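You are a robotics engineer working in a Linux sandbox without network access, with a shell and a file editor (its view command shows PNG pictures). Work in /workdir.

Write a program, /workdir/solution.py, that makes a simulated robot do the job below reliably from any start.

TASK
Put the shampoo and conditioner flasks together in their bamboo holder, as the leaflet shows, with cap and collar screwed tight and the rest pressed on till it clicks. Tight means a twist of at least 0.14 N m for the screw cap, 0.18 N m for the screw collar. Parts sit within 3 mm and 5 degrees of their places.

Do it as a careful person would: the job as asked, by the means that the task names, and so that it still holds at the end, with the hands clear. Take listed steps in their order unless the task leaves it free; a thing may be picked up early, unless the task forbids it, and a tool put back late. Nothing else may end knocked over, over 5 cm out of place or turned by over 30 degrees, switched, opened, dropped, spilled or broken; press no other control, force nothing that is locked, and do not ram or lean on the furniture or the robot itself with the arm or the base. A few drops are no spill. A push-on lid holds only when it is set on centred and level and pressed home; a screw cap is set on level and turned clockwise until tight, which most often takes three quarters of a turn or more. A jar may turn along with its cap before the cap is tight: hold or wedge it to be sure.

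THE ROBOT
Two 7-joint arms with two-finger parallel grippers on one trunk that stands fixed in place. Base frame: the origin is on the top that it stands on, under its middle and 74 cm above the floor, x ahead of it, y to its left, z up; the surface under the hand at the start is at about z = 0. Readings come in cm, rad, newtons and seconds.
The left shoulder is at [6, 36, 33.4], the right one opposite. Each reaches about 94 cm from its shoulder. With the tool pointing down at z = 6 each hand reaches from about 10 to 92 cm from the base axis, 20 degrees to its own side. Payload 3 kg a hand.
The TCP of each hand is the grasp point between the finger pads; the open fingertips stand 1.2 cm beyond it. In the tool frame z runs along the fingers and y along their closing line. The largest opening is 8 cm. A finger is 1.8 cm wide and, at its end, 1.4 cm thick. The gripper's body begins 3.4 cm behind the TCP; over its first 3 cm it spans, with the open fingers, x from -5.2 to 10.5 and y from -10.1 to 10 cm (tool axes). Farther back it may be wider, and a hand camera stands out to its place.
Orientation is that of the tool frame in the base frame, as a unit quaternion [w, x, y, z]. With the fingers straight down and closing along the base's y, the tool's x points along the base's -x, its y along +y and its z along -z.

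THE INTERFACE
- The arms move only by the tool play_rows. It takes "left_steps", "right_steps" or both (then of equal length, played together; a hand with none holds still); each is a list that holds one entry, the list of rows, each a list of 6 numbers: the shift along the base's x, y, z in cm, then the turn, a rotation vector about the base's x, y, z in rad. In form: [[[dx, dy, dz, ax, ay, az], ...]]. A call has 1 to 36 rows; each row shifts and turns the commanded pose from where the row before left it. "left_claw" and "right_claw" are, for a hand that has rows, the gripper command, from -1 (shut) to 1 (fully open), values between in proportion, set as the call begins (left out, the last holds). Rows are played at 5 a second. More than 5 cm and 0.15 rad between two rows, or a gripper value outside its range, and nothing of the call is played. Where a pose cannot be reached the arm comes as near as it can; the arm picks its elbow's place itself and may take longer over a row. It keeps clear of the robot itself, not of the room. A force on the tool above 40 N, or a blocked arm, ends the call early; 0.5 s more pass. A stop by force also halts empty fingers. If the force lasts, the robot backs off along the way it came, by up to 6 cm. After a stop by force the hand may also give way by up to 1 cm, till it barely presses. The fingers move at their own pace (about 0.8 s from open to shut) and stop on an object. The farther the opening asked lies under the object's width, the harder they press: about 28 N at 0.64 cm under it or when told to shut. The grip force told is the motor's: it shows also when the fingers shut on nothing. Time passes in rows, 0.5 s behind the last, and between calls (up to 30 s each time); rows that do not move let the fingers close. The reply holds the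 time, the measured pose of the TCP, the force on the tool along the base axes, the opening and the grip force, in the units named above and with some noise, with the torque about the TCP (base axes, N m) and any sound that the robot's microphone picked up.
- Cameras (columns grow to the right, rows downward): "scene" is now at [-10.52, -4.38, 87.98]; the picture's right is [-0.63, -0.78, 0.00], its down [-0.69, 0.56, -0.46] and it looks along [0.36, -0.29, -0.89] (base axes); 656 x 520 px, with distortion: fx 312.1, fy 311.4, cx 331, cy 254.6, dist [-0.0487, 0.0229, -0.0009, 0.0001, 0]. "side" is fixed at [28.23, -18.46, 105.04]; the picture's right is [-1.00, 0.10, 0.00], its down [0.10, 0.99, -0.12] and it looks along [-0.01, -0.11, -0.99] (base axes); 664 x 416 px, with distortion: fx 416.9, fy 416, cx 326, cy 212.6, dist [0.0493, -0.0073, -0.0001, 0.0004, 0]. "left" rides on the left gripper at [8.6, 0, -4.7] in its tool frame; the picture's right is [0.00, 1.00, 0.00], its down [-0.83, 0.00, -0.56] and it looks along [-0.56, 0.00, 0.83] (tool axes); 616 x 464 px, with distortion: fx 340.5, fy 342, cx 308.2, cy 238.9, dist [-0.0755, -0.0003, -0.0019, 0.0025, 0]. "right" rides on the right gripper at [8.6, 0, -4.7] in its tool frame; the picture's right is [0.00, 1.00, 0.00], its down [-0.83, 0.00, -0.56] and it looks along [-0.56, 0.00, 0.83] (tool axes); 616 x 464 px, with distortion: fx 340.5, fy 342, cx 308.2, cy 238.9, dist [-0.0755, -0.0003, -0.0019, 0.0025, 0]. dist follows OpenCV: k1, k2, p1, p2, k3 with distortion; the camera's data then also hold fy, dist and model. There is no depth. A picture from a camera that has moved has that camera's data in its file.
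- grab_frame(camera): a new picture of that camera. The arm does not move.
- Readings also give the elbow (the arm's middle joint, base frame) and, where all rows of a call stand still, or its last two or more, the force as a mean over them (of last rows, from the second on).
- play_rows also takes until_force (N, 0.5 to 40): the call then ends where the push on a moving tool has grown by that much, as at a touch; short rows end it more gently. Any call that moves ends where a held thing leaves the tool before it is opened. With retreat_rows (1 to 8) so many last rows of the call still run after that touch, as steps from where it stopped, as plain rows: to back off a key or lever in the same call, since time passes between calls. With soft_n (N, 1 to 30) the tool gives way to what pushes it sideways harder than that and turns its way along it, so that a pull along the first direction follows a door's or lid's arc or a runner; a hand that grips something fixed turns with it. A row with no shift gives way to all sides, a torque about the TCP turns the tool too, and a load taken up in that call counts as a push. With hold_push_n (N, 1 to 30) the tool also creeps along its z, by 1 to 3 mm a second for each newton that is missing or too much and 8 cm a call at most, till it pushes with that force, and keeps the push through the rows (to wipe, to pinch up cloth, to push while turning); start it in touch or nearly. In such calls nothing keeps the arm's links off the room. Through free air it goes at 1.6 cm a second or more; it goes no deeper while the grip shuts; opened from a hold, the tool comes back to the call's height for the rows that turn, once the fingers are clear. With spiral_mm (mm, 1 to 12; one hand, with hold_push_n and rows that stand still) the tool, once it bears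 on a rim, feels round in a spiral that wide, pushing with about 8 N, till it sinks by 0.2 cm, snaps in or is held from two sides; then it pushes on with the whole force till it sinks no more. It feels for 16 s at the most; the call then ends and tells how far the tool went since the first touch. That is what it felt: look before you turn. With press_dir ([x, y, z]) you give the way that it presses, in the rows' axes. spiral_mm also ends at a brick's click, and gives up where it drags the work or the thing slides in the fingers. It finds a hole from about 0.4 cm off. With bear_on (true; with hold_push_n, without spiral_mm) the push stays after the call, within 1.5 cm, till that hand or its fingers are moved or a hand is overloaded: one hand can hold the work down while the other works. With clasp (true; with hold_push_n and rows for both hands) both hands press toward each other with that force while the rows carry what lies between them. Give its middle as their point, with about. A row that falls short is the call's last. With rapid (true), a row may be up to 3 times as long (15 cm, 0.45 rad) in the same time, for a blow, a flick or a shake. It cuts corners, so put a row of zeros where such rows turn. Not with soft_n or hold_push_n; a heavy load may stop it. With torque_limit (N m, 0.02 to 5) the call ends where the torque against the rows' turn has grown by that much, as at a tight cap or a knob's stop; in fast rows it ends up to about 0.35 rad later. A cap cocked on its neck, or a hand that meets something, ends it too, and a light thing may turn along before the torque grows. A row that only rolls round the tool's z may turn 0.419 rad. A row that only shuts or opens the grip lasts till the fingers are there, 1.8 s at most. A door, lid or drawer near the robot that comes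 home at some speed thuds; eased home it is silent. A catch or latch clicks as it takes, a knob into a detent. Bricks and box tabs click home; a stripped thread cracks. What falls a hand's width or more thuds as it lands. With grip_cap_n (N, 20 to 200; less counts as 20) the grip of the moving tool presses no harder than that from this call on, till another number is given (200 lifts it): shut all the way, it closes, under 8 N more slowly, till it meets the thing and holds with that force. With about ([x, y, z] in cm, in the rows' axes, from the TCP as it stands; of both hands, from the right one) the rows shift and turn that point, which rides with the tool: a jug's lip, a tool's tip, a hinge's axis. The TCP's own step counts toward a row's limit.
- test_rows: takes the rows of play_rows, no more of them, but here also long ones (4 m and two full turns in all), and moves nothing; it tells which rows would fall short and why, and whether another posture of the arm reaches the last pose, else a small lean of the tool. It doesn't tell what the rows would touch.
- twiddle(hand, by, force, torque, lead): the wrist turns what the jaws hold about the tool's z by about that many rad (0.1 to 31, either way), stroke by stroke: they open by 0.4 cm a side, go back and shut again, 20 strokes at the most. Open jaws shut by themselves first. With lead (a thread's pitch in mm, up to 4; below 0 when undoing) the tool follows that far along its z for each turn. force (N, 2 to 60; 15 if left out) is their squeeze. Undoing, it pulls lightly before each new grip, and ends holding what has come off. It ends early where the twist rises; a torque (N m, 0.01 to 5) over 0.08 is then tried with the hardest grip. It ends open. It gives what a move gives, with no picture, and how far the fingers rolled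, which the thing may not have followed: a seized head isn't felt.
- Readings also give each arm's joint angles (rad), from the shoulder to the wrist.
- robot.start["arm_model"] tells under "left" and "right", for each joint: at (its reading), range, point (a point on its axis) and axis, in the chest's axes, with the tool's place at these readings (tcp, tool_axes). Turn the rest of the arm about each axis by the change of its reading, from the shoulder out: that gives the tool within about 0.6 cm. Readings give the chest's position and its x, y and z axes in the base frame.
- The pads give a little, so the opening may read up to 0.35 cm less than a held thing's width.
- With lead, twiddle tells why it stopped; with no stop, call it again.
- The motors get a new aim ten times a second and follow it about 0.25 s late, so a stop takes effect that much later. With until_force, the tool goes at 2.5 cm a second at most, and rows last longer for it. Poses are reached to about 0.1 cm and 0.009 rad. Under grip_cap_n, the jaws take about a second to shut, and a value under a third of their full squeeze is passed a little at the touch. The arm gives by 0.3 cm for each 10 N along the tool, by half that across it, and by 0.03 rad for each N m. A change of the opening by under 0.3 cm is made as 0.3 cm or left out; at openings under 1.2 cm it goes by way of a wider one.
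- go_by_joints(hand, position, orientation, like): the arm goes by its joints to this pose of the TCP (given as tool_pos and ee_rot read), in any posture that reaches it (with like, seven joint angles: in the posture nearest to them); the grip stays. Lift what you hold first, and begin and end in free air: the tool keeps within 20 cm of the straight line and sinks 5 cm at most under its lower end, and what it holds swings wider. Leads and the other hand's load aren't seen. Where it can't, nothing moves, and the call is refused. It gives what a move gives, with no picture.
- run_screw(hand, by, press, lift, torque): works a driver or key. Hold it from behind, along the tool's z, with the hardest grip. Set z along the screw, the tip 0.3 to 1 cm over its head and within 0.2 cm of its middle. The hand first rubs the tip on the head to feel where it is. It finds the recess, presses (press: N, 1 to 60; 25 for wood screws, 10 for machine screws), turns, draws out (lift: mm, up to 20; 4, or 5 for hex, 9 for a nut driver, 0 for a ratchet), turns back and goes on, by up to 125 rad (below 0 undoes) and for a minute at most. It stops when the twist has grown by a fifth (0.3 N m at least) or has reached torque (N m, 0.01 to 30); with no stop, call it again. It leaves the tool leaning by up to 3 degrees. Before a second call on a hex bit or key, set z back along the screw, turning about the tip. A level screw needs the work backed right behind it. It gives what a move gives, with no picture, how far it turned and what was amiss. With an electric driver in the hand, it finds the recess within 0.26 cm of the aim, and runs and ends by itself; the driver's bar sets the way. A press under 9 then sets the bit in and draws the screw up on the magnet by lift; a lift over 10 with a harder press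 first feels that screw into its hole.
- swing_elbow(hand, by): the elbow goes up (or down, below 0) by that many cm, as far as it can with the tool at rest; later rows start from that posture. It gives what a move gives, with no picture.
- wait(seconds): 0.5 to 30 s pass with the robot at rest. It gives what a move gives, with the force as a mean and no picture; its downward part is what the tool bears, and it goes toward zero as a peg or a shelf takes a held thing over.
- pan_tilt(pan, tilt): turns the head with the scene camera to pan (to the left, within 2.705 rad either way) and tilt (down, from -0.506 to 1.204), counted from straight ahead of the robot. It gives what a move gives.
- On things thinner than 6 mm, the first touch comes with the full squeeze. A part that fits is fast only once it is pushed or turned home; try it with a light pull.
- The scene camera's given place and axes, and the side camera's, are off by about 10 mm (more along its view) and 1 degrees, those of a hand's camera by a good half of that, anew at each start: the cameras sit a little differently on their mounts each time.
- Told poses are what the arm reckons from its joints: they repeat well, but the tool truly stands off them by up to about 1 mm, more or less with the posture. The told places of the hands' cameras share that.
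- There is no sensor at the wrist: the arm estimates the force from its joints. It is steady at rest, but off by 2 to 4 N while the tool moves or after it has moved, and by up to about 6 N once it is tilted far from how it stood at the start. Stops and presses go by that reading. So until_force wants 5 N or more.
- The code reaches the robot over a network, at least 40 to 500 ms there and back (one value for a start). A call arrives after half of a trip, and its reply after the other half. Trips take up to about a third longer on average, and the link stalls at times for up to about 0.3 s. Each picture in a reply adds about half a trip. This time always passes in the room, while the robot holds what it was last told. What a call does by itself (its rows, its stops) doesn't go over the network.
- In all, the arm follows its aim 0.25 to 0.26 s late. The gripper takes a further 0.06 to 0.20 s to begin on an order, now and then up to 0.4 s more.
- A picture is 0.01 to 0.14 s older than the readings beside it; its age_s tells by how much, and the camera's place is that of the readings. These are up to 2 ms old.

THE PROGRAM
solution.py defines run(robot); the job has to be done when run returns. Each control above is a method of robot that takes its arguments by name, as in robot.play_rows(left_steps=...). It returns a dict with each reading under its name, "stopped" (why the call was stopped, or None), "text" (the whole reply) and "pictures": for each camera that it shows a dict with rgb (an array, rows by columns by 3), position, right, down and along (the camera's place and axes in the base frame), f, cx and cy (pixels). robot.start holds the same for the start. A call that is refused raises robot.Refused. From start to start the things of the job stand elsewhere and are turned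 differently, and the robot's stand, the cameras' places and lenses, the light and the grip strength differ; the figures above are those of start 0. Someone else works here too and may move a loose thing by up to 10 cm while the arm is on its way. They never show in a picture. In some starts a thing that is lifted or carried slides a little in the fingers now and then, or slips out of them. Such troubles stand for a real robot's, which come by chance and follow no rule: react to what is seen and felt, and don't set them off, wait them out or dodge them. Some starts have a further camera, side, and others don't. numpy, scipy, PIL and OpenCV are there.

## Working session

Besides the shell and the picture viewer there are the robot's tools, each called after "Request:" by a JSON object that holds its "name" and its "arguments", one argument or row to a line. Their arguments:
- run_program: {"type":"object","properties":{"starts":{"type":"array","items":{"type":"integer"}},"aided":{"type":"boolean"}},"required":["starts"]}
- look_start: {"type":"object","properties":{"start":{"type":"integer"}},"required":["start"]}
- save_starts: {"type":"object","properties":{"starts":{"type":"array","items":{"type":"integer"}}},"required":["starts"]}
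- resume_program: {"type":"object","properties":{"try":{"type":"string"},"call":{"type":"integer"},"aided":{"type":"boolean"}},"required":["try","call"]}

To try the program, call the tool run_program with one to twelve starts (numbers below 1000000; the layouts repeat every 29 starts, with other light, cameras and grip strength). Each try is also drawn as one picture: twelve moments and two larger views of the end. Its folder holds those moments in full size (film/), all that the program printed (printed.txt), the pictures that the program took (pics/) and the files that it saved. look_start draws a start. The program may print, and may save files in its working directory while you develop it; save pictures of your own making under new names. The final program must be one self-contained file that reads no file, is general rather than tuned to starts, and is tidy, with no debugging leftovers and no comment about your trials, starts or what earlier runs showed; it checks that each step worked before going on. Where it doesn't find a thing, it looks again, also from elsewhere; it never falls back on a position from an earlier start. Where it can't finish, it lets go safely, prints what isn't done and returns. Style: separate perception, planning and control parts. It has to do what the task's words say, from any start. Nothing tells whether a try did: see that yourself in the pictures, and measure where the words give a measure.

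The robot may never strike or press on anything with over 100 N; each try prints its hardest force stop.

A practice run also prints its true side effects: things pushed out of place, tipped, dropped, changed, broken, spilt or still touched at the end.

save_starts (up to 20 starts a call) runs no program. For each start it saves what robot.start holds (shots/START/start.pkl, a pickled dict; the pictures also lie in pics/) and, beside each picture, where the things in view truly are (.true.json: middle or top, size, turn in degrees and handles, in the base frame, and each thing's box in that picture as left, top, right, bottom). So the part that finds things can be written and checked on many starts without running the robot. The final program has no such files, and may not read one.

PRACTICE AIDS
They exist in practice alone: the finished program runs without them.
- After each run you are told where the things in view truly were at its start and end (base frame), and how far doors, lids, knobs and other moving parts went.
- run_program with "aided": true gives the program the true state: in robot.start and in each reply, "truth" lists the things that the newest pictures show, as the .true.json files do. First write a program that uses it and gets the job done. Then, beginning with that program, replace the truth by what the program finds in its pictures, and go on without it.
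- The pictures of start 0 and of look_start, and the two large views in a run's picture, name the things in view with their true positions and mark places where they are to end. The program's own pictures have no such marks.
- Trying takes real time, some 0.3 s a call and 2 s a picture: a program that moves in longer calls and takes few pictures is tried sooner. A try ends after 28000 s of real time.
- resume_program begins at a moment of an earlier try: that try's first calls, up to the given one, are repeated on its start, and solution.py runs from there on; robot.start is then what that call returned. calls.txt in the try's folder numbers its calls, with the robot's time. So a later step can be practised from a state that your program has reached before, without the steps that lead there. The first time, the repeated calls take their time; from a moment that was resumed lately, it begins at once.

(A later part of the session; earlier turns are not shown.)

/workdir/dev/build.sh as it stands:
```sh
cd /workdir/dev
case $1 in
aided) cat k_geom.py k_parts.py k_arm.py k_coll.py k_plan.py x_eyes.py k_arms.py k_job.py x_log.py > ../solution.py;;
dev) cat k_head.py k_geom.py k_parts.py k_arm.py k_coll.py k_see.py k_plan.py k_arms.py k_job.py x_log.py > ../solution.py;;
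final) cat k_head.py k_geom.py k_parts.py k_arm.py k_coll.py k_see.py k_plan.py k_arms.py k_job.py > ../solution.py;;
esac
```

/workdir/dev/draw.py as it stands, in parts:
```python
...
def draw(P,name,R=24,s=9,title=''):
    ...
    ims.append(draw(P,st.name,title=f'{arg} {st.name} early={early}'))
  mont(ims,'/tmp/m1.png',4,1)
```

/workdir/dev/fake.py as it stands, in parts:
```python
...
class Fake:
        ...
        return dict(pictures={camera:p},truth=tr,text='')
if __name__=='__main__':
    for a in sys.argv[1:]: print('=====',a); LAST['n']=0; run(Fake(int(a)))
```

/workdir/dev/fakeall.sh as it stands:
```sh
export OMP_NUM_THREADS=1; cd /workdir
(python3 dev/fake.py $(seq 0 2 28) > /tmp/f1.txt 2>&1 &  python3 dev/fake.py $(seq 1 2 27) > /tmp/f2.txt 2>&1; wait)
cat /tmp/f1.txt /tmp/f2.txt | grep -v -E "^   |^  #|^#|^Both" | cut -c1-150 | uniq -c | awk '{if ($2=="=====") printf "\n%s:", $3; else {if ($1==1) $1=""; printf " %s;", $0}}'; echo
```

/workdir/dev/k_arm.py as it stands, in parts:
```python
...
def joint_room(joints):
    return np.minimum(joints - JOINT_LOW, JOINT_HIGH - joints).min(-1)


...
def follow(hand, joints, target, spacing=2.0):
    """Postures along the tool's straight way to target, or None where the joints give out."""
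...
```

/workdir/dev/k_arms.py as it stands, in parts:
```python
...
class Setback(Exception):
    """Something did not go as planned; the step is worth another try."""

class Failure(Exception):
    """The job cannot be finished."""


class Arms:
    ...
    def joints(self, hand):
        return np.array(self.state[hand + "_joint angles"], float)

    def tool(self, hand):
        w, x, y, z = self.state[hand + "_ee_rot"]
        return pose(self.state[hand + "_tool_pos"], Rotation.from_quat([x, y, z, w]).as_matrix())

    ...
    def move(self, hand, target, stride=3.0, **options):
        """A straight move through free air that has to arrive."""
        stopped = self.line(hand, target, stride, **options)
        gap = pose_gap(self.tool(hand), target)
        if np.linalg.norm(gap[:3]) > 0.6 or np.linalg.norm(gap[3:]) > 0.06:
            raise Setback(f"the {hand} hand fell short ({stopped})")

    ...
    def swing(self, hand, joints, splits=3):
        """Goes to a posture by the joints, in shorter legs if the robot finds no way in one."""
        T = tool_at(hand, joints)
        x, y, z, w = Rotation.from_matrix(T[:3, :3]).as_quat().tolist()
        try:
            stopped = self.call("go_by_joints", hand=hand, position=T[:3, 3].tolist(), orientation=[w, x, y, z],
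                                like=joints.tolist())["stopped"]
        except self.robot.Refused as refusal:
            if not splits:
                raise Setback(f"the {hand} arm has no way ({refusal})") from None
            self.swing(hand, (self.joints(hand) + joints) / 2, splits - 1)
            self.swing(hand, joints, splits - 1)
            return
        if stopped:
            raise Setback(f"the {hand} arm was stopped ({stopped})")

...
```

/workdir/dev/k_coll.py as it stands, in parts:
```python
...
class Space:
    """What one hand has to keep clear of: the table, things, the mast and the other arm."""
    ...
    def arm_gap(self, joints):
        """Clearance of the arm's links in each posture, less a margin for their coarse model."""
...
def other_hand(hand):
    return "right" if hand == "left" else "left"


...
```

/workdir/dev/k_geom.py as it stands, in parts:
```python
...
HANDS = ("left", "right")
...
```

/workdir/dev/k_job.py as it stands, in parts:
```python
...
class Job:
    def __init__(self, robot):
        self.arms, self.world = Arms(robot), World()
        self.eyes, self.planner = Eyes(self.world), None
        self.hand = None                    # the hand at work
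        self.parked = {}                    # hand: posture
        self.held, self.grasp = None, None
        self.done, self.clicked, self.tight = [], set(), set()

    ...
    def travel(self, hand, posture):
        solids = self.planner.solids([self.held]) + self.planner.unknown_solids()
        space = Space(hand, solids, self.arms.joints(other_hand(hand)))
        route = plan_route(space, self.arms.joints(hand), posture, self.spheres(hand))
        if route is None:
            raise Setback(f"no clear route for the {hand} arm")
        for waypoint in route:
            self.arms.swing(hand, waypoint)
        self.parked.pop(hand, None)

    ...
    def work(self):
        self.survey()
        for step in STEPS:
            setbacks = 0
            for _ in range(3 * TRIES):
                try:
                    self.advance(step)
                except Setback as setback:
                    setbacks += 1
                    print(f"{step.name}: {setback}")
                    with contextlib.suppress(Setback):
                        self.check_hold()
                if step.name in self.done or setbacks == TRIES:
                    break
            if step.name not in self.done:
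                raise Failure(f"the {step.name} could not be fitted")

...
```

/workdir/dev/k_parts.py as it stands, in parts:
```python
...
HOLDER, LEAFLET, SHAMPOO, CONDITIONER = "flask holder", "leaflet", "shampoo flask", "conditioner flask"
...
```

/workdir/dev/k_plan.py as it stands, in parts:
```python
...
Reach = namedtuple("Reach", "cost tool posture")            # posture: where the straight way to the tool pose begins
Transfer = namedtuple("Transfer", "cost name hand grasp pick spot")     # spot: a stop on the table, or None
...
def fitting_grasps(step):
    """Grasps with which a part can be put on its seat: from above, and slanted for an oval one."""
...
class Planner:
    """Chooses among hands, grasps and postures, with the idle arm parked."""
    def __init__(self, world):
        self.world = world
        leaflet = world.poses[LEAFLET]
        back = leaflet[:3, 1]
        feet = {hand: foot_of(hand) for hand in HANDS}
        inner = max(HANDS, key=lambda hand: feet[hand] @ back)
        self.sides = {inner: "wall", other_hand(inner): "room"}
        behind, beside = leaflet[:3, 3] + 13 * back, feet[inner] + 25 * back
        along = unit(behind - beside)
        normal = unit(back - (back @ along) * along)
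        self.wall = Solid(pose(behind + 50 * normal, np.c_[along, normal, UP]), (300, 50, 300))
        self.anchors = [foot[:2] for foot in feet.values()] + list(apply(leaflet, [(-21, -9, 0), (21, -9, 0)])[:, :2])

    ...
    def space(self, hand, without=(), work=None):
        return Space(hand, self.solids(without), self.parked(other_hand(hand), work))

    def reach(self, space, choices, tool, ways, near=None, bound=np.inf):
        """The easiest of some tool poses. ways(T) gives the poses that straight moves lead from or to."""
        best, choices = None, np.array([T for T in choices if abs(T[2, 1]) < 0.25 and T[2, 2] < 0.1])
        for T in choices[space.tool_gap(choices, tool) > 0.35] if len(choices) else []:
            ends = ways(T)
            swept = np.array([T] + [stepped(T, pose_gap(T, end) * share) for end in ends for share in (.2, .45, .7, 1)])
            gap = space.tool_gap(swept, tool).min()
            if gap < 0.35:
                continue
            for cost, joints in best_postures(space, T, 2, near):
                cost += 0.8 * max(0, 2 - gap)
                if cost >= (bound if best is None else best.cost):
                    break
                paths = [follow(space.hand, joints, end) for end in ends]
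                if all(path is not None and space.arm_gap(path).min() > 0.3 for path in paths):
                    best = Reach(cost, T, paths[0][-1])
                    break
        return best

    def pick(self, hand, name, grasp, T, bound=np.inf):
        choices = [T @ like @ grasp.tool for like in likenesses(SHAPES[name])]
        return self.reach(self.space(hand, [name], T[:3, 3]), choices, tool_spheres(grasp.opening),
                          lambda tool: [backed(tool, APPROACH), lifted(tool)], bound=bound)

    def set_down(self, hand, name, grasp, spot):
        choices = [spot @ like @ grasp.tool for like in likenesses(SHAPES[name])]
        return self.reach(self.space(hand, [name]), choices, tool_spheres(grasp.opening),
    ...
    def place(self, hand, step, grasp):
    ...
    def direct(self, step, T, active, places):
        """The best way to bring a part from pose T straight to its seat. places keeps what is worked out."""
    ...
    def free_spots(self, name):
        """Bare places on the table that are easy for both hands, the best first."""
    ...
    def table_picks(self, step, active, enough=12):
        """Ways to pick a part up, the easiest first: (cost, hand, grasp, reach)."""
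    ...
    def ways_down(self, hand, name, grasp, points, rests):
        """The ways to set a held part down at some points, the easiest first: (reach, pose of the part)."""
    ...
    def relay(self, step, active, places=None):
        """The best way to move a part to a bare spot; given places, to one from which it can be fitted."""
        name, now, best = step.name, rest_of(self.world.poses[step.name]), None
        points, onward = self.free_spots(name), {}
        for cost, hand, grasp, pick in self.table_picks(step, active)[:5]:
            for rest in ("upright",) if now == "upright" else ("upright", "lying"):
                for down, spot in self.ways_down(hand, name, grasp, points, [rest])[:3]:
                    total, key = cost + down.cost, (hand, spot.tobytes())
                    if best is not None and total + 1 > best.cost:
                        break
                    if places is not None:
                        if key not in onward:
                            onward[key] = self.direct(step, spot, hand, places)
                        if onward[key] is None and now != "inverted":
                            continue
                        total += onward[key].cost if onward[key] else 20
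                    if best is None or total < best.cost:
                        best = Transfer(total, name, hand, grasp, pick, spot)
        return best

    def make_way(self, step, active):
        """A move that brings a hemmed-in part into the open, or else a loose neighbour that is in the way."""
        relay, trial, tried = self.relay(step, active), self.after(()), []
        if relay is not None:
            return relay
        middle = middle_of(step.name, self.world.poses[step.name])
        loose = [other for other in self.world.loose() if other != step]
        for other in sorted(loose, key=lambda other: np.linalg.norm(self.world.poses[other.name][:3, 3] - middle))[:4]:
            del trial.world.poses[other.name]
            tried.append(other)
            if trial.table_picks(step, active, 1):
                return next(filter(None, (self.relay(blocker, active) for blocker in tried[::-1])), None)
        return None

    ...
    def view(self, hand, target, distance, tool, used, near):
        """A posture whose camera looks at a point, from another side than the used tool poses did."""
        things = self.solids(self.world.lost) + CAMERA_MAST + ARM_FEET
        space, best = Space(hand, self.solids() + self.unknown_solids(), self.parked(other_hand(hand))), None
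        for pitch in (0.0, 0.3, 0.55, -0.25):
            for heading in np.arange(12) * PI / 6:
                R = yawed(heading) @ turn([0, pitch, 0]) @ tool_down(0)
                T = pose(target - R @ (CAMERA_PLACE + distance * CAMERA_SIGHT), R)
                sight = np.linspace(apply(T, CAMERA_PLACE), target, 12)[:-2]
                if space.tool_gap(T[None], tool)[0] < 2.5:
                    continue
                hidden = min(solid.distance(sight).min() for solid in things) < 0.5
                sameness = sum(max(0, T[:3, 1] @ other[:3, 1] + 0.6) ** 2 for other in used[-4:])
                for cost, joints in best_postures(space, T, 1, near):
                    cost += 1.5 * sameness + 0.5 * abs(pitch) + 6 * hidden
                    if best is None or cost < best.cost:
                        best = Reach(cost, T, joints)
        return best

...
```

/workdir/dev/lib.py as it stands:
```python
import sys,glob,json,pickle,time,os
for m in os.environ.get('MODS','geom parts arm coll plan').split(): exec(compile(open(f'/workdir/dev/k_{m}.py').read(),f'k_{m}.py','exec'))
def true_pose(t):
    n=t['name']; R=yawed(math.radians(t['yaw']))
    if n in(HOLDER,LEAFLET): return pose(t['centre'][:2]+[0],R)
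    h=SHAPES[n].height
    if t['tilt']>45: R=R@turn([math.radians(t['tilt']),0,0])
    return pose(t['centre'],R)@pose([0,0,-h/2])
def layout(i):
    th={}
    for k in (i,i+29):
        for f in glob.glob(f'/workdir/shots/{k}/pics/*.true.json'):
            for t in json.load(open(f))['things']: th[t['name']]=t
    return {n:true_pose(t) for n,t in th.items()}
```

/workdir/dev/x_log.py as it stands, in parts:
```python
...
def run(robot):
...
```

```bash
cd /workdir && python3 - <<'EOF'
s=open('dev/k_plan.py').read()
s=s.replace('''                cost += 0.8 * max(0, 2 - gap)
                if cost >= (bound if best is None else best.cost):
                    break
                paths = [follow(space.hand, joints, end) for end in ends]
                if all(path is not None and space.arm_gap(path).min() > 0.3 for path in paths):
                    best = Reach(cost, T, paths[0][-1])
                    break
        return best
''','''                cost += 0.8 * max(0, 2 - gap)
                if cost >= bound:
                    break
                paths = [follow(space.hand, joints, end) for end in ends]
                if any(path is None or space.arm_gap(path).min() < 0.3 for path in paths):
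                    continue
                posture = paths[0][-1]
                cost += 4 * max(0, 1 - joint_room(np.vstack(paths)).min() / 0.15) + self.dislike(space.hand, posture)
                if cost < bound and follow(space.hand, posture, T) is not None:
                    best, bound = Reach(cost, T, posture), cost
        return best

    def dislike(self, hand, posture):
        """Extra cost of a posture for being like ones that have led to trouble."""
        return sum(6 * math.exp(-np.sum((posture - bad) ** 2) / 0.5) for bad in self.shunned[hand])
''')
s=s.replace('''        self.world = world
        leaflet = world.poses[LEAFLET]
''','''        self.world, self.shunned = world, {hand: [] for hand in HANDS}
        leaflet = world.poses[LEAFLET]
''')
s=s.replace("cost += 1.5 * sameness + 0.5 * abs(pitch) + 6 * hidden","cost += 1.5 * sameness + 0.5 * abs(pitch) + 6 * hidden + self.dislike(hand, joints)")
open('dev/k_plan.py','w').write(s)
s=open('dev/k_arms.py').read()
s=s.replace('''class Failure(Exception):''','''class Blocked(Setback):
    """An arm did not get where it was sent."""


class Failure(Exception):''')
s=s.replace('raise Setback(f"the {hand} hand fell short','raise Blocked(f"the {hand} hand fell short').replace('raise Setback(f"the {hand} arm','raise Blocked(f"the {hand} arm')
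open('dev/k_arms.py','w').write(s)
s=open('dev/k_job.py').read()
s=s.replace('''        space = Space(hand, solids, self.arms.joints(other_hand(hand)))
''','''        space, self.bound_for = Space(hand, solids, self.arms.joints(other_hand(hand))), (hand, posture)
''')
s=s.replace('raise Setback(f"no clear route','raise Blocked(f"no clear route')
s=s.replace('''        self.held, self.grasp = None, None
''','''        self.bound_for = None               # the hand and posture last travelled to
        self.held, self.grasp = None, None
''')
s=s.replace('''                    print(f"{step.name}: {setback}")
''','''                    print(f"{step.name}: {setback}")
                    if isinstance(setback, Blocked):
                        self.planner.shunned[self.bound_for[0]].append(self.bound_for[1])
''')
open('dev/k_job.py','w').write(s)
EOF
export OMP_NUM_THREADS=1; (timeout 300 python3 dev/fake.py 28 > /tmp/a.txt 2>&1 & python3 dev/fake.py 18 27 8 13 > /tmp/b.txt 2>&1; wait); cat /tmp/a.txt | head -40 | cut -c1-150; grep -v -E "^   |^  #|^#" /tmp/b.txt | cut -c1-150
```

```text
===== 28
#0 t=0.0 survey 
#6 t=10.2 calibrate 
#6 t=10.2 look_at 
#8 t=12.5 look_at 
#10 t=16.1 look_at 
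#12 t=21.8 look_at 
#14 t=24.2 carry_out conditioner flask left cost 1.2 lean 15 at [ 26.5 -37.3  12.1] spot [ 44. -32.   0.]
  #20 play_rows left {'until_force': 14.0} t=36.4 p=[26.46, -37.25, 12.09] F=[0.0, 0.0, 0.0] o=5.7  ['']
#24 t=40.9 put_down 
   in hand conditioner flask [-0.    0.02 -0.01] 0 0
  #28 play_rows left {'until_force': 6.0} t=47.2 p=[43.97, -31.6, 12.03] F=[0.0, 0.0, 0.0] o=4.2 force ['']
#31 t=49.8 carry_out flask holder left cost 0.2 lean 0 at [ 34.1 -18.9   3.4] spot [ 33.9 -14.5   0. ]
  #36 play_rows left {'until_force': 14.0} t=57.9 p=[34.12, -18.86, 3.39] F=[0.0, 0.0, 0.0] o=5.6  ['']
  #39 play_rows left {'until_force': 20} t=61.8 p=[34.08, -14.84, 3.4] F=[0.0, 0.0, 0.0] o=2.2  ['']
#42 t=64.2 carry_out shampoo flask left cost 3.5 lean 15 at [ 27.3 -31.5   2.6] spot [ 16.5 -10.2   1.8]
  #48 play_rows left {'until_force': 14.0} t=74.7 p=[27.28, -31.43, 2.61] F=[0.0, 0.0, 0.0] o=8.0  ['']
#52 t=79.2 put_down 
   in hand shampoo flask [-0.    0.02 -0.  ] 89 89
  #57 play_rows left {'until_force': 6.0} t=86.7 p=[12.5, -12.5, 2.58] F=[0.0, 0.0, 0.0] o=4.2 force ['']
#60 t=89.1 carry_out shampoo flask left cost 2.3 lean 0 at [ 10.  -14.    2.6] spot [ 13.8 -20.5   1.8]
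  #65 play_rows left {'until_force': 14.0} t=96.8 p=[10.0, -13.92, 2.54] F=[0.0, 0.0, 0.0] o=8.0  ['']
#69 t=101.1 put_down 
   in hand shampoo flask [-0.02  0.04 -0.03] 89 89
  #73 play_rows left {'until_force': 6.0} t=108.0 p=[10.04, -13.96, 2.55] F=[0.0, 0.0, 0.0] o=4.2 force ['']
#76 t=110.6 carry_out shampoo flask left cost 1.3 lean 15 at [ 10.2 -14.3   2.6] spot [ 13.8 -20.5   1.8]
  #83 play_rows left {'until_force': 14.0} t=124.0 p=[10.18, -14.28, 2.59] F=[0.0, 0.0, 0.0] o=8.0  ['']
#87 t=128.3 put_down 
   in hand shampoo flask [-0.02 -0.01  0.  ] 89 89
  #91 play_rows left {'until_force': 6.0} t=133.5 p=[10.19, -14.3, 2.61] F=[0.0, 0.0, 0.0] o=4.2 force ['']
#94 t=136.1 carry_out shampoo flask left cost 1.3 lean 15 at [ 10.2 -14.3   2.6] spot [ 13.8 -20.5   1.8]
  #99 play_rows left {'until_force': 14.0} t=143.3 p=[10.19, -14.3, 2.6] F=[0.0, 0.0, 0.0] o=8.0  ['']
#103 t=147.8 put_down 
   in hand shampoo flask [-0.02 -0.   -0.  ] 89 89
  #107 play_rows left {'until_force': 6.0} t=153.0 p=[10.18, -14.31, 2.6] F=[0.0, 0.0, 0.0] o=4.2 force ['']
#110 t=155.4 carry_out shampoo flask left cost 1.3 lean 15 at [ 10.2 -14.3   2.6] spot [ 13.8 -20.5   1.8]
  #115 play_rows left {'until_force': 14.0} t=162.6 p=[10.18, -14.3, 2.61] F=[0.0, 0.0, 0.0] o=8.0  ['']
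#119 t=167.1 put_down 
   in hand shampoo flask [-0.02 -0.    0.01] 89 89
  #123 play_rows left {'until_force': 6.0} t=172.3 p=[10.19, -14.3, 2.61] F=[0.0, 0.0, 0.0] o=4.2 force ['']
===== 18
Both flasks are put together in their holder.
cpu 29 robot time 524.1
===== 27
Both flasks are put together in their holder.
cpu 29 robot time 503.9
===== 8
Both flasks are put together in their holder.
cpu 43 robot time 540.5
===== 13
Both flasks are put together in their holder.
cpu 20 robot time 430.4
```

```bash
cd /workdir && cat > /tmp/t2.py <<'EOF'
import sys; sys.argv=['x']
exec(open('/workdir/dev/fake.py').read().replace("if __name__=='__main__':","if 0:"))
np.set_printoptions(precision=2,suppress=True,linewidth=160)
tr=Planner.transfer
def transfer(self,step,active):
    for h in HANDS:
        for g in fitting_grasps(step):
            r=self.place(h,step,g); print(h,g.span,round(math.degrees(math.asin(g.tool[0,2]+g.tool[1,2]))),g.tool[:3,3],r and round(r.cost,1))
    print(self.free_spots(step.name)); print({n:T[:3,3] for n,T in self.world.poses.items()})
    exec(open('/workdir/dev/draw.py').read().split('\n',2)[2].split('if __name__')[0],globals())
    cv2.imwrite('/tmp/m1.png',draw(self,HOLDER,40,8) if 0 else draw(self,step.name,45,8))
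    sys.exit()
Planner.transfer=transfer
run(Fake(28))
EOF
OMP_NUM_THREADS=1 python3 /tmp/t2.py | tail -38
```

```text
left 4.2 35 [ 0.   0.  12.2] 0.3
left 4.2 -48 [ 0.   0.  12.2] 0.4
left 4.2 48 [ 0.   0.  12.2] None
left 6.8 -20 [ 0.   0.  12.2] 0.1
left 6.8 20 [ 0.   0.  12.2] 0.1
left 6.8 -35 [ 0.   0.  12.2] 0.2
left 6.8 35 [ 0.   0.  12.2] 0.3
left 6.8 -48 [ 0.   0.  12.2] 2.8
left 6.8 48 [ 0.   0.  12.2] 2.9
left 4.2 -65 [ 0.36  0.   12.37] None
left 4.2 65 [-0.36  0.   12.37] None
left 6.8 -65 [ 0.   0.  12.2] None
left 6.8 65 [ 0.   0.  12.2] None
left 4.2 -88 [ 0.4   0.   12.21] None
left 6.8 -88 [ 0.   0.  12.2] None
right 4.2 0 [ 0.   0.  12.2] 0.8
right 6.8 0 [ 0.   0.  12.2] 0.9
right 4.2 -20 [ 0.   0.  12.2] 0.1
right 4.2 20 [ 0.   0.  12.2] 0.2
right 4.2 -35 [ 0.   0.  12.2] 0.1
right 4.2 35 [ 0.   0.  12.2] 0.2
right 4.2 -48 [ 0.   0.  12.2] 0.6
right 4.2 48 [ 0.   0.  12.2] None
right 6.8 -20 [ 0.   0.  12.2] 0.9
right 6.8 20 [ 0.   0.  12.2] 1.4
right 6.8 -35 [ 0.   0.  12.2] 0.3
right 6.8 35 [ 0.   0.  12.2] 0.6
right 6.8 -48 [ 0.   0.  12.2] 0.3
right 6.8 48 [ 0.   0.  12.2] 0.5
right 4.2 -65 [ 0.36  0.   12.37] None
right 4.2 65 [-0.36  0.   12.37] None
right 6.8 -65 [ 0.   0.  12.2] 0.3
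right 6.8 65 [ 0.   0.  12.2] 1.4
right 4.2 -88 [ 0.4   0.   12.21] None
right 6.8 -88 [ 0.   0.  12.2] None
[array([24., 22.,  0.]), array([ 10., -14.,   0.]), array([18., 18.,  0.]), array([10., 16.,  0.])]
{'leaflet': array([52.4,  1.8,  0. ]), 'flask holder': array([ 33.86, -14.48,   0.01]), 'shampoo flask': array([ 31.79, -30.25,   1.87]), 'conditioner flask': array([ 43.99, -31.99,  -0.01]), 'inner vial': array([ 44.8 , -44.8 ,   0.05]), 'neck plug': array([32.8 , -4.2 ,  0.05]), 'screw cap': array([12.3 ,  5.  ,  0.05]), 'short flask top': array([21.9, -4.3,  0. ]), 'nozzle insert': array([ 52.1, -22.2,   0. ]), 'screw collar': array([ 22.  , -27.5 ,   0.05]), 'tall flask top': array([ 63.16, -28.51,   2.1 ]), 'oval compartment': array([25.42,  3.11,  2.1 ])}
cpu 42 robot time 64.2
```

View /tmp/m1.png

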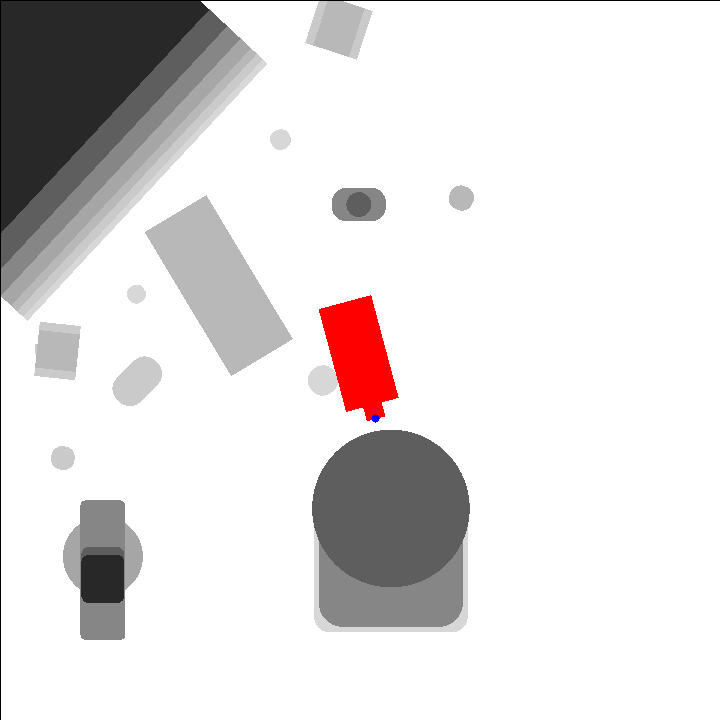

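```bash
cd /workdir && python3 - <<'EOF'
s=open('dev/k_plan.py').read()
old=s[s.index("        points, onward = self.free_spots(name), {}"):s.index("    def make_way")]
new='''        points, onward = self.free_spots(name), {}
        for cost, hand, grasp, pick in self.table_picks(step, active)[:5]:
            for rest in ("upright",) if now == "upright" else ("upright", "lying"):
                for rank, (down, spot) in enumerate(self.ways_down(hand, name, grasp, points, [rest])):
                    total, key = cost + down.cost, (hand, spot.tobytes())
                    if best is not None and (rank > 2 or total + 1 > best.cost):
                        break
                    if places is not None:
                        if key not in onward:
                            onward[key] = self.direct(step, spot, hand, places)
                        if onward[key] is None and now != "inverted":
                            continue
                        total += onward[key].cost if onward[key] else 20
                    if best is None or total < best.cost:
                        best = Transfer(total, name, hand, grasp, pick, spot)
        return best

'''
s=s.replace(old,new)
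open('dev/k_plan.py','w').write(s)
EOF
bash dev/fakeall.sh
```

```text
0:  cpu 38 robot time 511.0;
2:  cpu 32 robot time 455.9;
4:  cpu 24 robot time 431.3;
6:  cpu 33 robot time 527.1;
8:  cpu 35 robot time 513.0;
10:  cpu 28 robot time 514.2;
12:  cpu 32 robot time 493.2;
14:  FAKE: short [22.3 7.1 12.2] [ 0.51 0.29 0.31 2.8 -0.97 0.11 -2.08];  cpu 18 robot time 442.0;
16:  cpu 18 robot time 451.2;
18:  cpu 33 robot time 524.1;
20:  cpu 31 robot time 469.8;
22:  cpu 16 robot time 432.2;
24:  cpu 33 robot time 491.2;
26:  cpu 22 robot time 455.5;
28:  cpu 54 robot time 546.9;
1:  cpu 22 robot time 485.8;
3:  cpu 43 robot time 577.4;
5:  cpu 21 robot time 511.1;
7:  cpu 35 robot time 500.7;
9:  cpu 42 robot time 539.5;
11:  cpu 73 robot time 569.6;
13:  cpu 22 robot time 430.4;
15:  FAKE: short [26. 22. 10.7] [ 0.82 0.33 0.11 2.8 2. -0.04 -1.6 ];  FAKE: short [26. 22. 11.7] [ 0.72 0.29 0.23 2.84 1.88 -0.07 -1.48];  cpu 34 robot time 528.0;
17:  cpu 37 robot time 500.4;
19:  cpu 17 robot time 437.9;
21:  cpu 31 robot time 469.5;
23:  cpu 23 robot time 480.3;
25:  cpu 26 robot time 495.1;
27:  cpu 27 robot time 503.9;
```

```bash
cd /workdir && bash dev/build.sh aided && python3 -c "import ast;ast.parse(open('solution.py').read())" && wc -l solution.py && grep -A6 "=== 14" /tmp/f1.txt | head -3; grep -B3 -A3 "FAKE" /tmp/f1.txt /tmp/f2.txt | cut -c1-170
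```

```text
1628 solution.py
===== 14
#0 t=0.0 survey 
#6 t=10.2 calibrate 
/tmp/f1.txt-   on seat conditioner flask [-0.01  0.02 -0.  ] 0 0 0
/tmp/f1.txt-#47 t=79.5 carry_out neck plug left cost 4.8 lean 0 at [22.3  7.1  2.2] spot None
/tmp/f1.txt-  #53 play_rows left {'until_force': 14.0} t=90.8 p=[22.3, 7.1, 2.2] F=[0.0, 0.0, 0.0] o=3.8  ['']
/tmp/f1.txt:FAKE: short [22.3  7.1 12.2] [ 0.51  0.29  0.31  2.8  -0.97  0.11 -2.08]
/tmp/f1.txt-  #57 play_rows left {} t=95.1 p=[22.3, 7.1, 3.0] F=[0.0, 0.0, 0.0] o=1.7 short ['']
/tmp/f1.txt-#57 t=95.1 fit neck plug
/tmp/f1.txt-   in hand neck plug [-0.  0. -0.] 0 0
--
/tmp/f2.txt-#43 t=69.5 put_down 
/tmp/f2.txt-   in hand short flask top [-0.01  0.01 -0.  ] 0 0
/tmp/f2.txt-  #50 play_rows left {'until_force': 6.0} t=82.0 p=[25.97, 21.99, 1.7] F=[0.0, 0.0, 0.0] o=2.4 force ['']
/tmp/f2.txt:FAKE: short [26.  22.  10.7] [ 0.82  0.33  0.11  2.8   2.   -0.04 -1.6 ]
/tmp/f2.txt-  #52 play_rows left {} t=84.4 p=[25.97, 21.99, 1.7] F=[0.0, 0.0, 0.0] o=5.7 short ['']
/tmp/f2.txt-#53 t=84.4 carry_out shampoo flask left cost 0.9 lean 20 at [25.5  1.  12.2] spot None
/tmp/f2.txt-  #62 play_rows left {'until_force': 14.0} t=101.4 p=[25.49, 1.03, 12.27] F=[0.0, 0.0, 0.0] o=5.7  ['']
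--
/tmp/f2.txt-   on seat tall flask top [-0.03 -0.02  0.  ] 0 0 0
/tmp/f2.txt-#272 t=481.7 carry_out short flask top left cost 4.6 lean 0 at [26.  22.   1.7] spot None
/tmp/f2.txt-  #282 play_rows left {'until_force': 14.0} t=504.5 p=[26.0, 22.01, 1.71] F=[0.0, 0.0, 0.0] o=5.7  ['']
/tmp/f2.txt:FAKE: short [26.  22.  11.7] [ 0.72  0.29  0.23  2.84  1.88 -0.07 -1.48]
/tmp/f2.txt-  #286 play_rows left {} t=508.8 p=[26.0, 22.0, 2.51] F=[0.0, 0.0, 0.0] o=2.4 short ['']
/tmp/f2.txt-#286 t=508.8 fit short flask top
/tmp/f2.txt-   in hand short flask top [ 0.01 -0.01  0.  ] 0 0
```

Request:
{"name": "run_program", "arguments": {
  "starts": [0],
  "aided": true
}}

```text
start 0: the program ran to its end; ended at 386 s after 220 calls; force stops 1, the hardest at 42 N; side effects: none; picture: runs/013_start0/film.png
truly, at the start (base frame, cm): flask holder middle [29.8, -22.0, 2.1], turned -45.0 degrees; shampoo flask middle [18.2, -6.6, 7.6], turned 43.0 degrees; conditioner flask middle [44.3, -39.0, 7.6], turned -147.0 degrees; inner vial middle [46.0, -28.6, 2.4], turned -95.0 degrees; neck plug middle [37.7, -10.6, 0.9], turned 162.0 degrees; screw cap middle [13.5, -24.9, 1.2], turned 24.0 degrees; oval compartment middle [7.4, -16.1, 2.1], turned 137.0 degrees; short flask top middle [11.6, 1.3, 1.2], turned -152.0 degrees; nozzle insert middle [20.3, -31.1, 1.0], turned -135.0 degrees; screw collar middle [45.5, -50.0, 0.9], turned 138.0 degrees; tall flask top middle [29.2, -42.3, 2.1], turned -81.0 degrees; leaflet middle [60.0, -2.0, 13.3], turned -36.0 degrees
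truly, at the end (base frame, cm): flask holder middle [29.8, -22.0, 2.1], turned -45.0 degrees; shampoo flask middle [26.4, -18.0, 8.9], turned 134.0 degrees; conditioner flask middle [33.7, -25.5, 8.9], turned 135.0 degrees; inner vial middle [33.7, -25.5, 15.2], turned -61.0 degrees; neck plug middle [26.4, -18.0, 16.4], turned 165.0 degrees; screw cap middle [26.4, -18.0, 16.4], turned -71.0 degrees; oval compartment middle [7.4, -16.1, 2.1], turned 137.0 degrees; short flask top middle [11.6, 1.3, 1.2], turned -152.0 degrees; nozzle insert middle [39.1, -11.7, 1.0], turned 24.0 degrees; screw collar middle [45.5, -50.0, 0.9], turned 138.0 degrees; tall flask top middle [29.2, -42.3, 2.1], turned -81.0 degrees
'stops so far: 1, the hardest at 42 N']
#164 t=299.1 put_down 
   in hand nozzle insert [-0.06 -0.    0.08] 0 0
  #170 play_rows left {'until_force': 6.0} t=308.5 p=[39.89, -11.51, 1.72] F=[0.7, -1.6, 0.1] o=2.33 stopped in row 7 (left hand): the force on the tool changed by as much as was asked; the commanded pose now lies on the row's line, as far along as th ['stops so far: 1, the hardest at 42 N']
#173 t=310.9 carry_out nozzle insert left cost 0.3 lean 0 at [ 40.  -11.9   2.1] spot None
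  #178 play_rows left {'until_force': 14.0} t=317.5 p=[39.97, -11.91, 2.06] F=[0.2, -0.3, 2.0] o=4.03  ['stops so far: 1, the hardest at 42 N']
#182 t=321.5 fit nozzle insert
  #183 go_by_joints left {} t=323.2 p=[40.16, -22.19, 47.43] F=[-3.4, 1.6, 8.2] o=0.0 stopped (left hand): the held thing left the tool; the commanded pose is now the measured one ['heard: thud', 'stops so far: 1, the hardest at 42 N']
nozzle insert: the left arm was stopped (stopped (left hand): the held thing left the tool; the commanded pose is now the measured one)
#183 t=323.2 look_at 
#185 t=325.8 carry_out nozzle insert left cost 1.7 lean 29 at [ 45.2 -31.    1.6] spot [ 39.2 -12.4   1.5]
  #190 play_rows left {'until_force': 14.0} t=340.1 p=[45.37, -31.03, 1.67] F=[1.6, -1.8, 0.2] o=4.0  ['stops so far: 1, the hardest at 42 N']
#195 t=345.0 put_down 
   in hand nozzle insert [-0.03 -0.22 -0.1 ] 123 118
  #199 play_rows left {'until_force': 6.0} t=350.9 p=[40.36, -11.55, 1.61] F=[1.4, -1.2, 0.7] o=2.29 stopped in row 7 (left hand): the force on the tool changed by as much as was asked; the commanded pose now lies on the row's line, as far along as th ['stops so far: 1, the hardest at 42 N']
#202 t=353.1 carry_out nozzle insert left cost 1.2 lean 3 at [ 39.8 -11.9   1.6] spot [ 39.1 -12.    1.5]
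  #208 play_rows left {'until_force': 14.0} t=370.7 p=[39.86, -11.86, 1.6] F=[0.2, 1.1, 1.4] o=4.0  ['stops so far: 1, the hardest at 42 N']
#212 t=374.4 put_down 
   in hand nozzle insert [-0.04  0.12 -0.04] 123 118
  #216 play_rows left {'until_force': 6.0} t=379.0 p=[40.0, -11.84, 1.62] F=[-0.2, 0.4, 0.4] o=2.33 stopped in row 7 (left hand): the force on the tool changed by as much as was asked; the commanded pose now lies on the row's line, as far along as th ['stops so far: 1, the hardest at 42 N']
Stopped: there is no way to bring the nozzle insert to its seat.
#219 t=381.6 withdraw 
Not done: nozzle insert, screw collar, oval compartment, tall flask top, short flask top
cpu 33 robot time 385.6
```

```bash
cd /workdir && ls runs/013_start0 && cut -c1-260 runs/013_start0/printed.txt | sed 's/stopped in row \([0-9]*\) (left hand): the force on the tool changed by as much as was asked; the commanded pose now lies on the row.s line, as far along as th/TOUCH\1/' | head -110
```

```text
calls.txt
film
film.png
pics
printed.txt
solution.py
#0 t=0.0 survey 
#6 t=11.0 calibrate 
#6 t=11.0 look_at 
#8 t=13.1 look_at 
#10 t=16.5 look_at 
#12 t=22.3 look_at 
#14 t=24.5 carry_out shampoo flask left cost 0.9 lean 0 at [18.2 -6.6 12.2] spot [26.  0.  0.]
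  #19 play_rows left {'until_force': 14.0} t=38.9 p=[18.23, -6.61, 12.23] F=[-0.3, 0.5, 1.0] o=5.7  
#23 t=43.6 put_down 
   in hand shampoo flask [ 0.05 -0.    0.05] 0 0
  #27 play_rows left {'until_force': 6.0} t=48.7 p=[26.0, -0.09, 12.26] F=[-0.1, -0.6, 0.1] o=4.15 TOUCH7 
#30 t=50.9 carry_out screw cap left cost 3.3 lean 24 at [ 13.6 -24.3   1.7] spot [ 46. -16.   0.]
  #36 play_rows left {'until_force': 14.0} t=63.5 p=[13.62, -24.2, 1.67] F=[0.4, -0.2, 0.1] o=4.46  
#41 t=68.8 put_down 
   in hand screw cap [ 0.01 -0.02 -0.01] 0 0
  #46 play_rows left {'until_force': 6.0} t=77.0 p=[46.75, -16.06, 1.71] F=[1.4, -1.4, 0.6] o=2.91 TOUCH7 
#49 t=79.2 carry_out shampoo flask left cost 0.8 lean 0 at [25.9  0.  12.2] spot None
  #54 play_rows left {'until_force': 14.0} t=89.7 p=[25.9, 0.03, 12.23] F=[1.1, -0.5, 1.1] o=5.7  
#58 t=94.4 fit shampoo flask
   in hand shampoo flask [-0.05 -0.03 -0.06] 0 0
  #62 play_rows left {'until_force': 7.0} t=101.8 p=[26.39, -18.03, 13.53] F=[0.6, -1.6, -0.3] o=4.19 stopped in row 15 (left hand): the force on the tool changed by as much as was asked; the commanded pose now lies on the row's line, as far along as t 
#64 t=104.1 confirm shampoo flask
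   on seat shampoo flask [0.06 0.   0.05] 0 134.0 [1.3, 16.4]
#65 t=104.1 carry_out conditioner flask left cost 2.9 lean 20 at [ 44.3 -39.   12.2] spot None
  #70 play_rows left {'until_force': 14.0} t=112.0 p=[44.32, -38.98, 12.16] F=[0.5, 0.3, 1.0] o=8.0  
#74 t=116.8 fit conditioner flask
   in hand conditioner flask [ 0.01  0.01 -0.04] 0 0
  #78 play_rows left {'until_force': 7.0} t=124.8 p=[33.75, -25.46, 13.51] F=[-0.1, -1.7, 1.1] o=6.79 stopped in row 14 (left hand): the force on the tool changed by as much as was asked; the commanded pose now lies on the row's line, as far along as t 
#80 t=127.6 confirm conditioner flask
   on seat conditioner flask [ 0.   -0.04  0.05] 0 135.0 [1.3, 16.4]
#81 t=127.6 carry_out neck plug left cost 0.2 lean 0 at [ 37.7 -10.6   2.2] spot None
  #86 play_rows left {'until_force': 14.0} t=135.2 p=[37.61, -10.65, 2.11] F=[0.8, -0.1, 0.9] o=3.75  
#91 t=139.9 fit neck plug
   in hand neck plug [-0.02  0.12  0.1 ] 0 0
  #97 play_rows left {'until_force': 7.0} t=149.7 p=[26.4, -18.05, 17.85] F=[1.0, 0.0, 1.3] o=2.23 TOUCH9 
  #98 play_rows left {'hold_push_n': 30.0} t=151.3 p=[26.48, -18.24, 17.61] F=[-0.8, 3.0, 27.4] o=2.23  ['heard: snap']
#100 t=154.7 confirm neck plug
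   on seat neck plug [ 0.  -0.1 -0. ] 0 165.0 [15.5, 17.2]
#101 t=154.7 carry_out inner vial left cost 0.4 lean 0 at [ 46.  -28.6   5.2] spot None
  #107 play_rows left {'until_force': 14.0} t=164.0 p=[45.92, -28.61, 5.17] F=[-0.1, 0.4, 0.3] o=4.53  
#111 t=168.4 fit inner vial
   in hand inner vial [0.03 0.02 0.02] 0 0
  #118 play_rows left {'until_force': 7.0} t=179.6 p=[33.74, -25.54, 17.96] F=[-0.1, -1.5, 1.2] o=2.36 stopped in row 17 (left hand): the force on the tool changed by as much as was asked; the commanded pose now lies on the row's line, as far along as t 
  #119 play_rows left {'hold_push_n': 30.0} t=181.2 p=[33.8, -25.75, 17.78] F=[-3.2, 2.0, 29.9] o=2.36  
#121 t=184.6 confirm inner vial
   on seat inner vial [ 0.  -0.1 -0. ] 0 -60.0 [12.8, 17.5]
#122 t=184.6 press_again inner vial
  #127 play_rows left {'until_force': 7.0} t=190.9 p=[33.85, -25.58, 18.68] F=[-0.4, -0.6, 0.1] o=0.0 TOUCH7 
  #128 play_rows left {'hold_push_n': 30.0} t=192.5 p=[33.88, -25.78, 18.64] F=[-3.4, 3.8, 29.8] o=0.0  
  #129 play_rows left {'until_force': 33.0} t=194.6 p=[33.85, -25.9, 18.76] F=[0.7, -0.8, 0.6] o=0.0 stopped in row 8 (left hand): the force on the tool passed its limit at 42 N (the readings are from after the stop); the commanded pose is now the mea ['stops 
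   on seat inner vial [-0.1  0.  -0. ] 0 -61.0 [12.8, 17.5]
#132 t=197.4 carry_out screw cap left cost 0.3 lean 0 at [ 46.1 -16.    2. ] spot None
  #137 play_rows left {'until_force': 14.0} t=204.4 p=[46.09, -15.95, 1.94] F=[0.6, -0.5, 0.7] o=4.4  ['stops so far: 1, the hardest at 42 N']
#141 t=208.3 fit screw cap
   in hand screw cap [-0.02  0.05 -0.06] 0 0
  #148 play_rows left {'until_force': 7.0} t=219.6 p=[26.43, -18.03, 17.8] F=[0.7, 0.1, 0.7] o=2.94 stopped in row 11 (left hand): the force on the tool changed by as much as was asked; the commanded pose now lies on the row's line, as far along as t ['stops s
  #151 twiddle left {'by': 15} t=281.4 p=[26.38, -18.0, 17.33] F=[1.1, -0.9, -0.4] o=4.62 the twist at the wrist rose to the torque asked for ['stops so far: 1, the hardest at 42 N', 'fingers rolled: 12.462', 'strokes: 7']
#152 t=282.8 confirm screw cap
   on seat screw cap [-0.1  0.1 -0. ] 0 -71.0 [15.2, 17.5]
#153 t=282.8 carry_out nozzle insert left cost 4.7 lean 15 at [ 20.7 -31.2   1.7] spot [ 40. -12.   0.]
  #160 play_rows left {'until_force': 14.0} t=295.5 p=[20.7, -31.16, 1.73] F=[1.5, -1.0, -0.1] o=4.03  ['stops so far: 1, the hardest at 42 N']
#164 t=299.1 put_down 
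   in hand nozzle insert [-0.06 -0.    0.08] 0 0
  #170 play_rows left {'until_force': 6.0} t=308.5 p=[39.89, -11.51, 1.72] F=[0.7, -1.6, 0.1] o=2.33 TOUCH7 ['stops 
#173 t=310.9 carry_out nozzle insert left cost 0.3 lean 0 at [ 40.  -11.9   2.1] spot None
  #178 play_rows left {'until_force': 14.0} t=317.5 p=[39.97, -11.91, 2.06] F=[0.2, -0.3, 2.0] o=4.03  ['stops so far: 1, the hardest at 42 N']
#182 t=321.5 fit nozzle insert
  #183 go_by_joints left {} t=323.2 p=[40.16, -22.19, 47.43] F=[-3.4, 1.6, 8.2] o=0.0 stopped (left hand): the held thing left the tool; the commanded pose is now the measured one ['heard: thud', 'stops so far: 1, the hardest at 42 N']
nozzle insert: the left arm was stopped (stopped (left hand): the held thing left the tool; the commanded pose is now the measured one)
#183 t=323.2 look_at 
#185 t=325.8 carry_out nozzle insert left cost 1.7 lean 29 at [ 45.2 -31.    1.6] spot [ 39.2 -12.4   1.5]
  #190 play_rows left {'until_force': 14.0} t=340.1 p=[45.37, -31.03, 1.67] F=[1.6, -1.8, 0.2] o=4.0  ['stops so far: 1, the hardest at 42 N']
#195 t=345.0 put_down 
   in hand nozzle insert [-0.03 -0.22 -0.1 ] 123 118
  #199 play_rows left {'until_force': 6.0} t=350.9 p=[40.36, -11.55, 1.61] F=[1.4, -1.2, 0.7] o=2.29 TOUCH7 ['stops 
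#202 t=353.1 carry_out nozzle insert left cost 1.2 lean 3 at [ 39.8 -11.9   1.6] spot [ 39.1 -12.    1.5]
  #208 play_rows left {'until_force': 14.0} t=370.7 p=[39.86, -11.86, 1.6] F=[0.2, 1.1, 1.4] o=4.0  ['stops so far: 1, the hardest at 42 N']
#212 t=374.4 put_down 
   in hand nozzle insert [-0.04  0.12 -0.04] 123 118
  #216 play_rows left {'until_force': 6.0} t=379.0 p=[40.0, -11.84, 1.62] F=[-0.2, 0.4, 0.4] o=2.33 TOUCH7 ['stops s
Stopped: there is no way to bring the nozzle insert to its seat.
#219 t=381.6 withdraw 
Not done: nozzle insert, screw collar, oval compartment, tall flask top, short flask top
cpu 33 robot time 385.6
```

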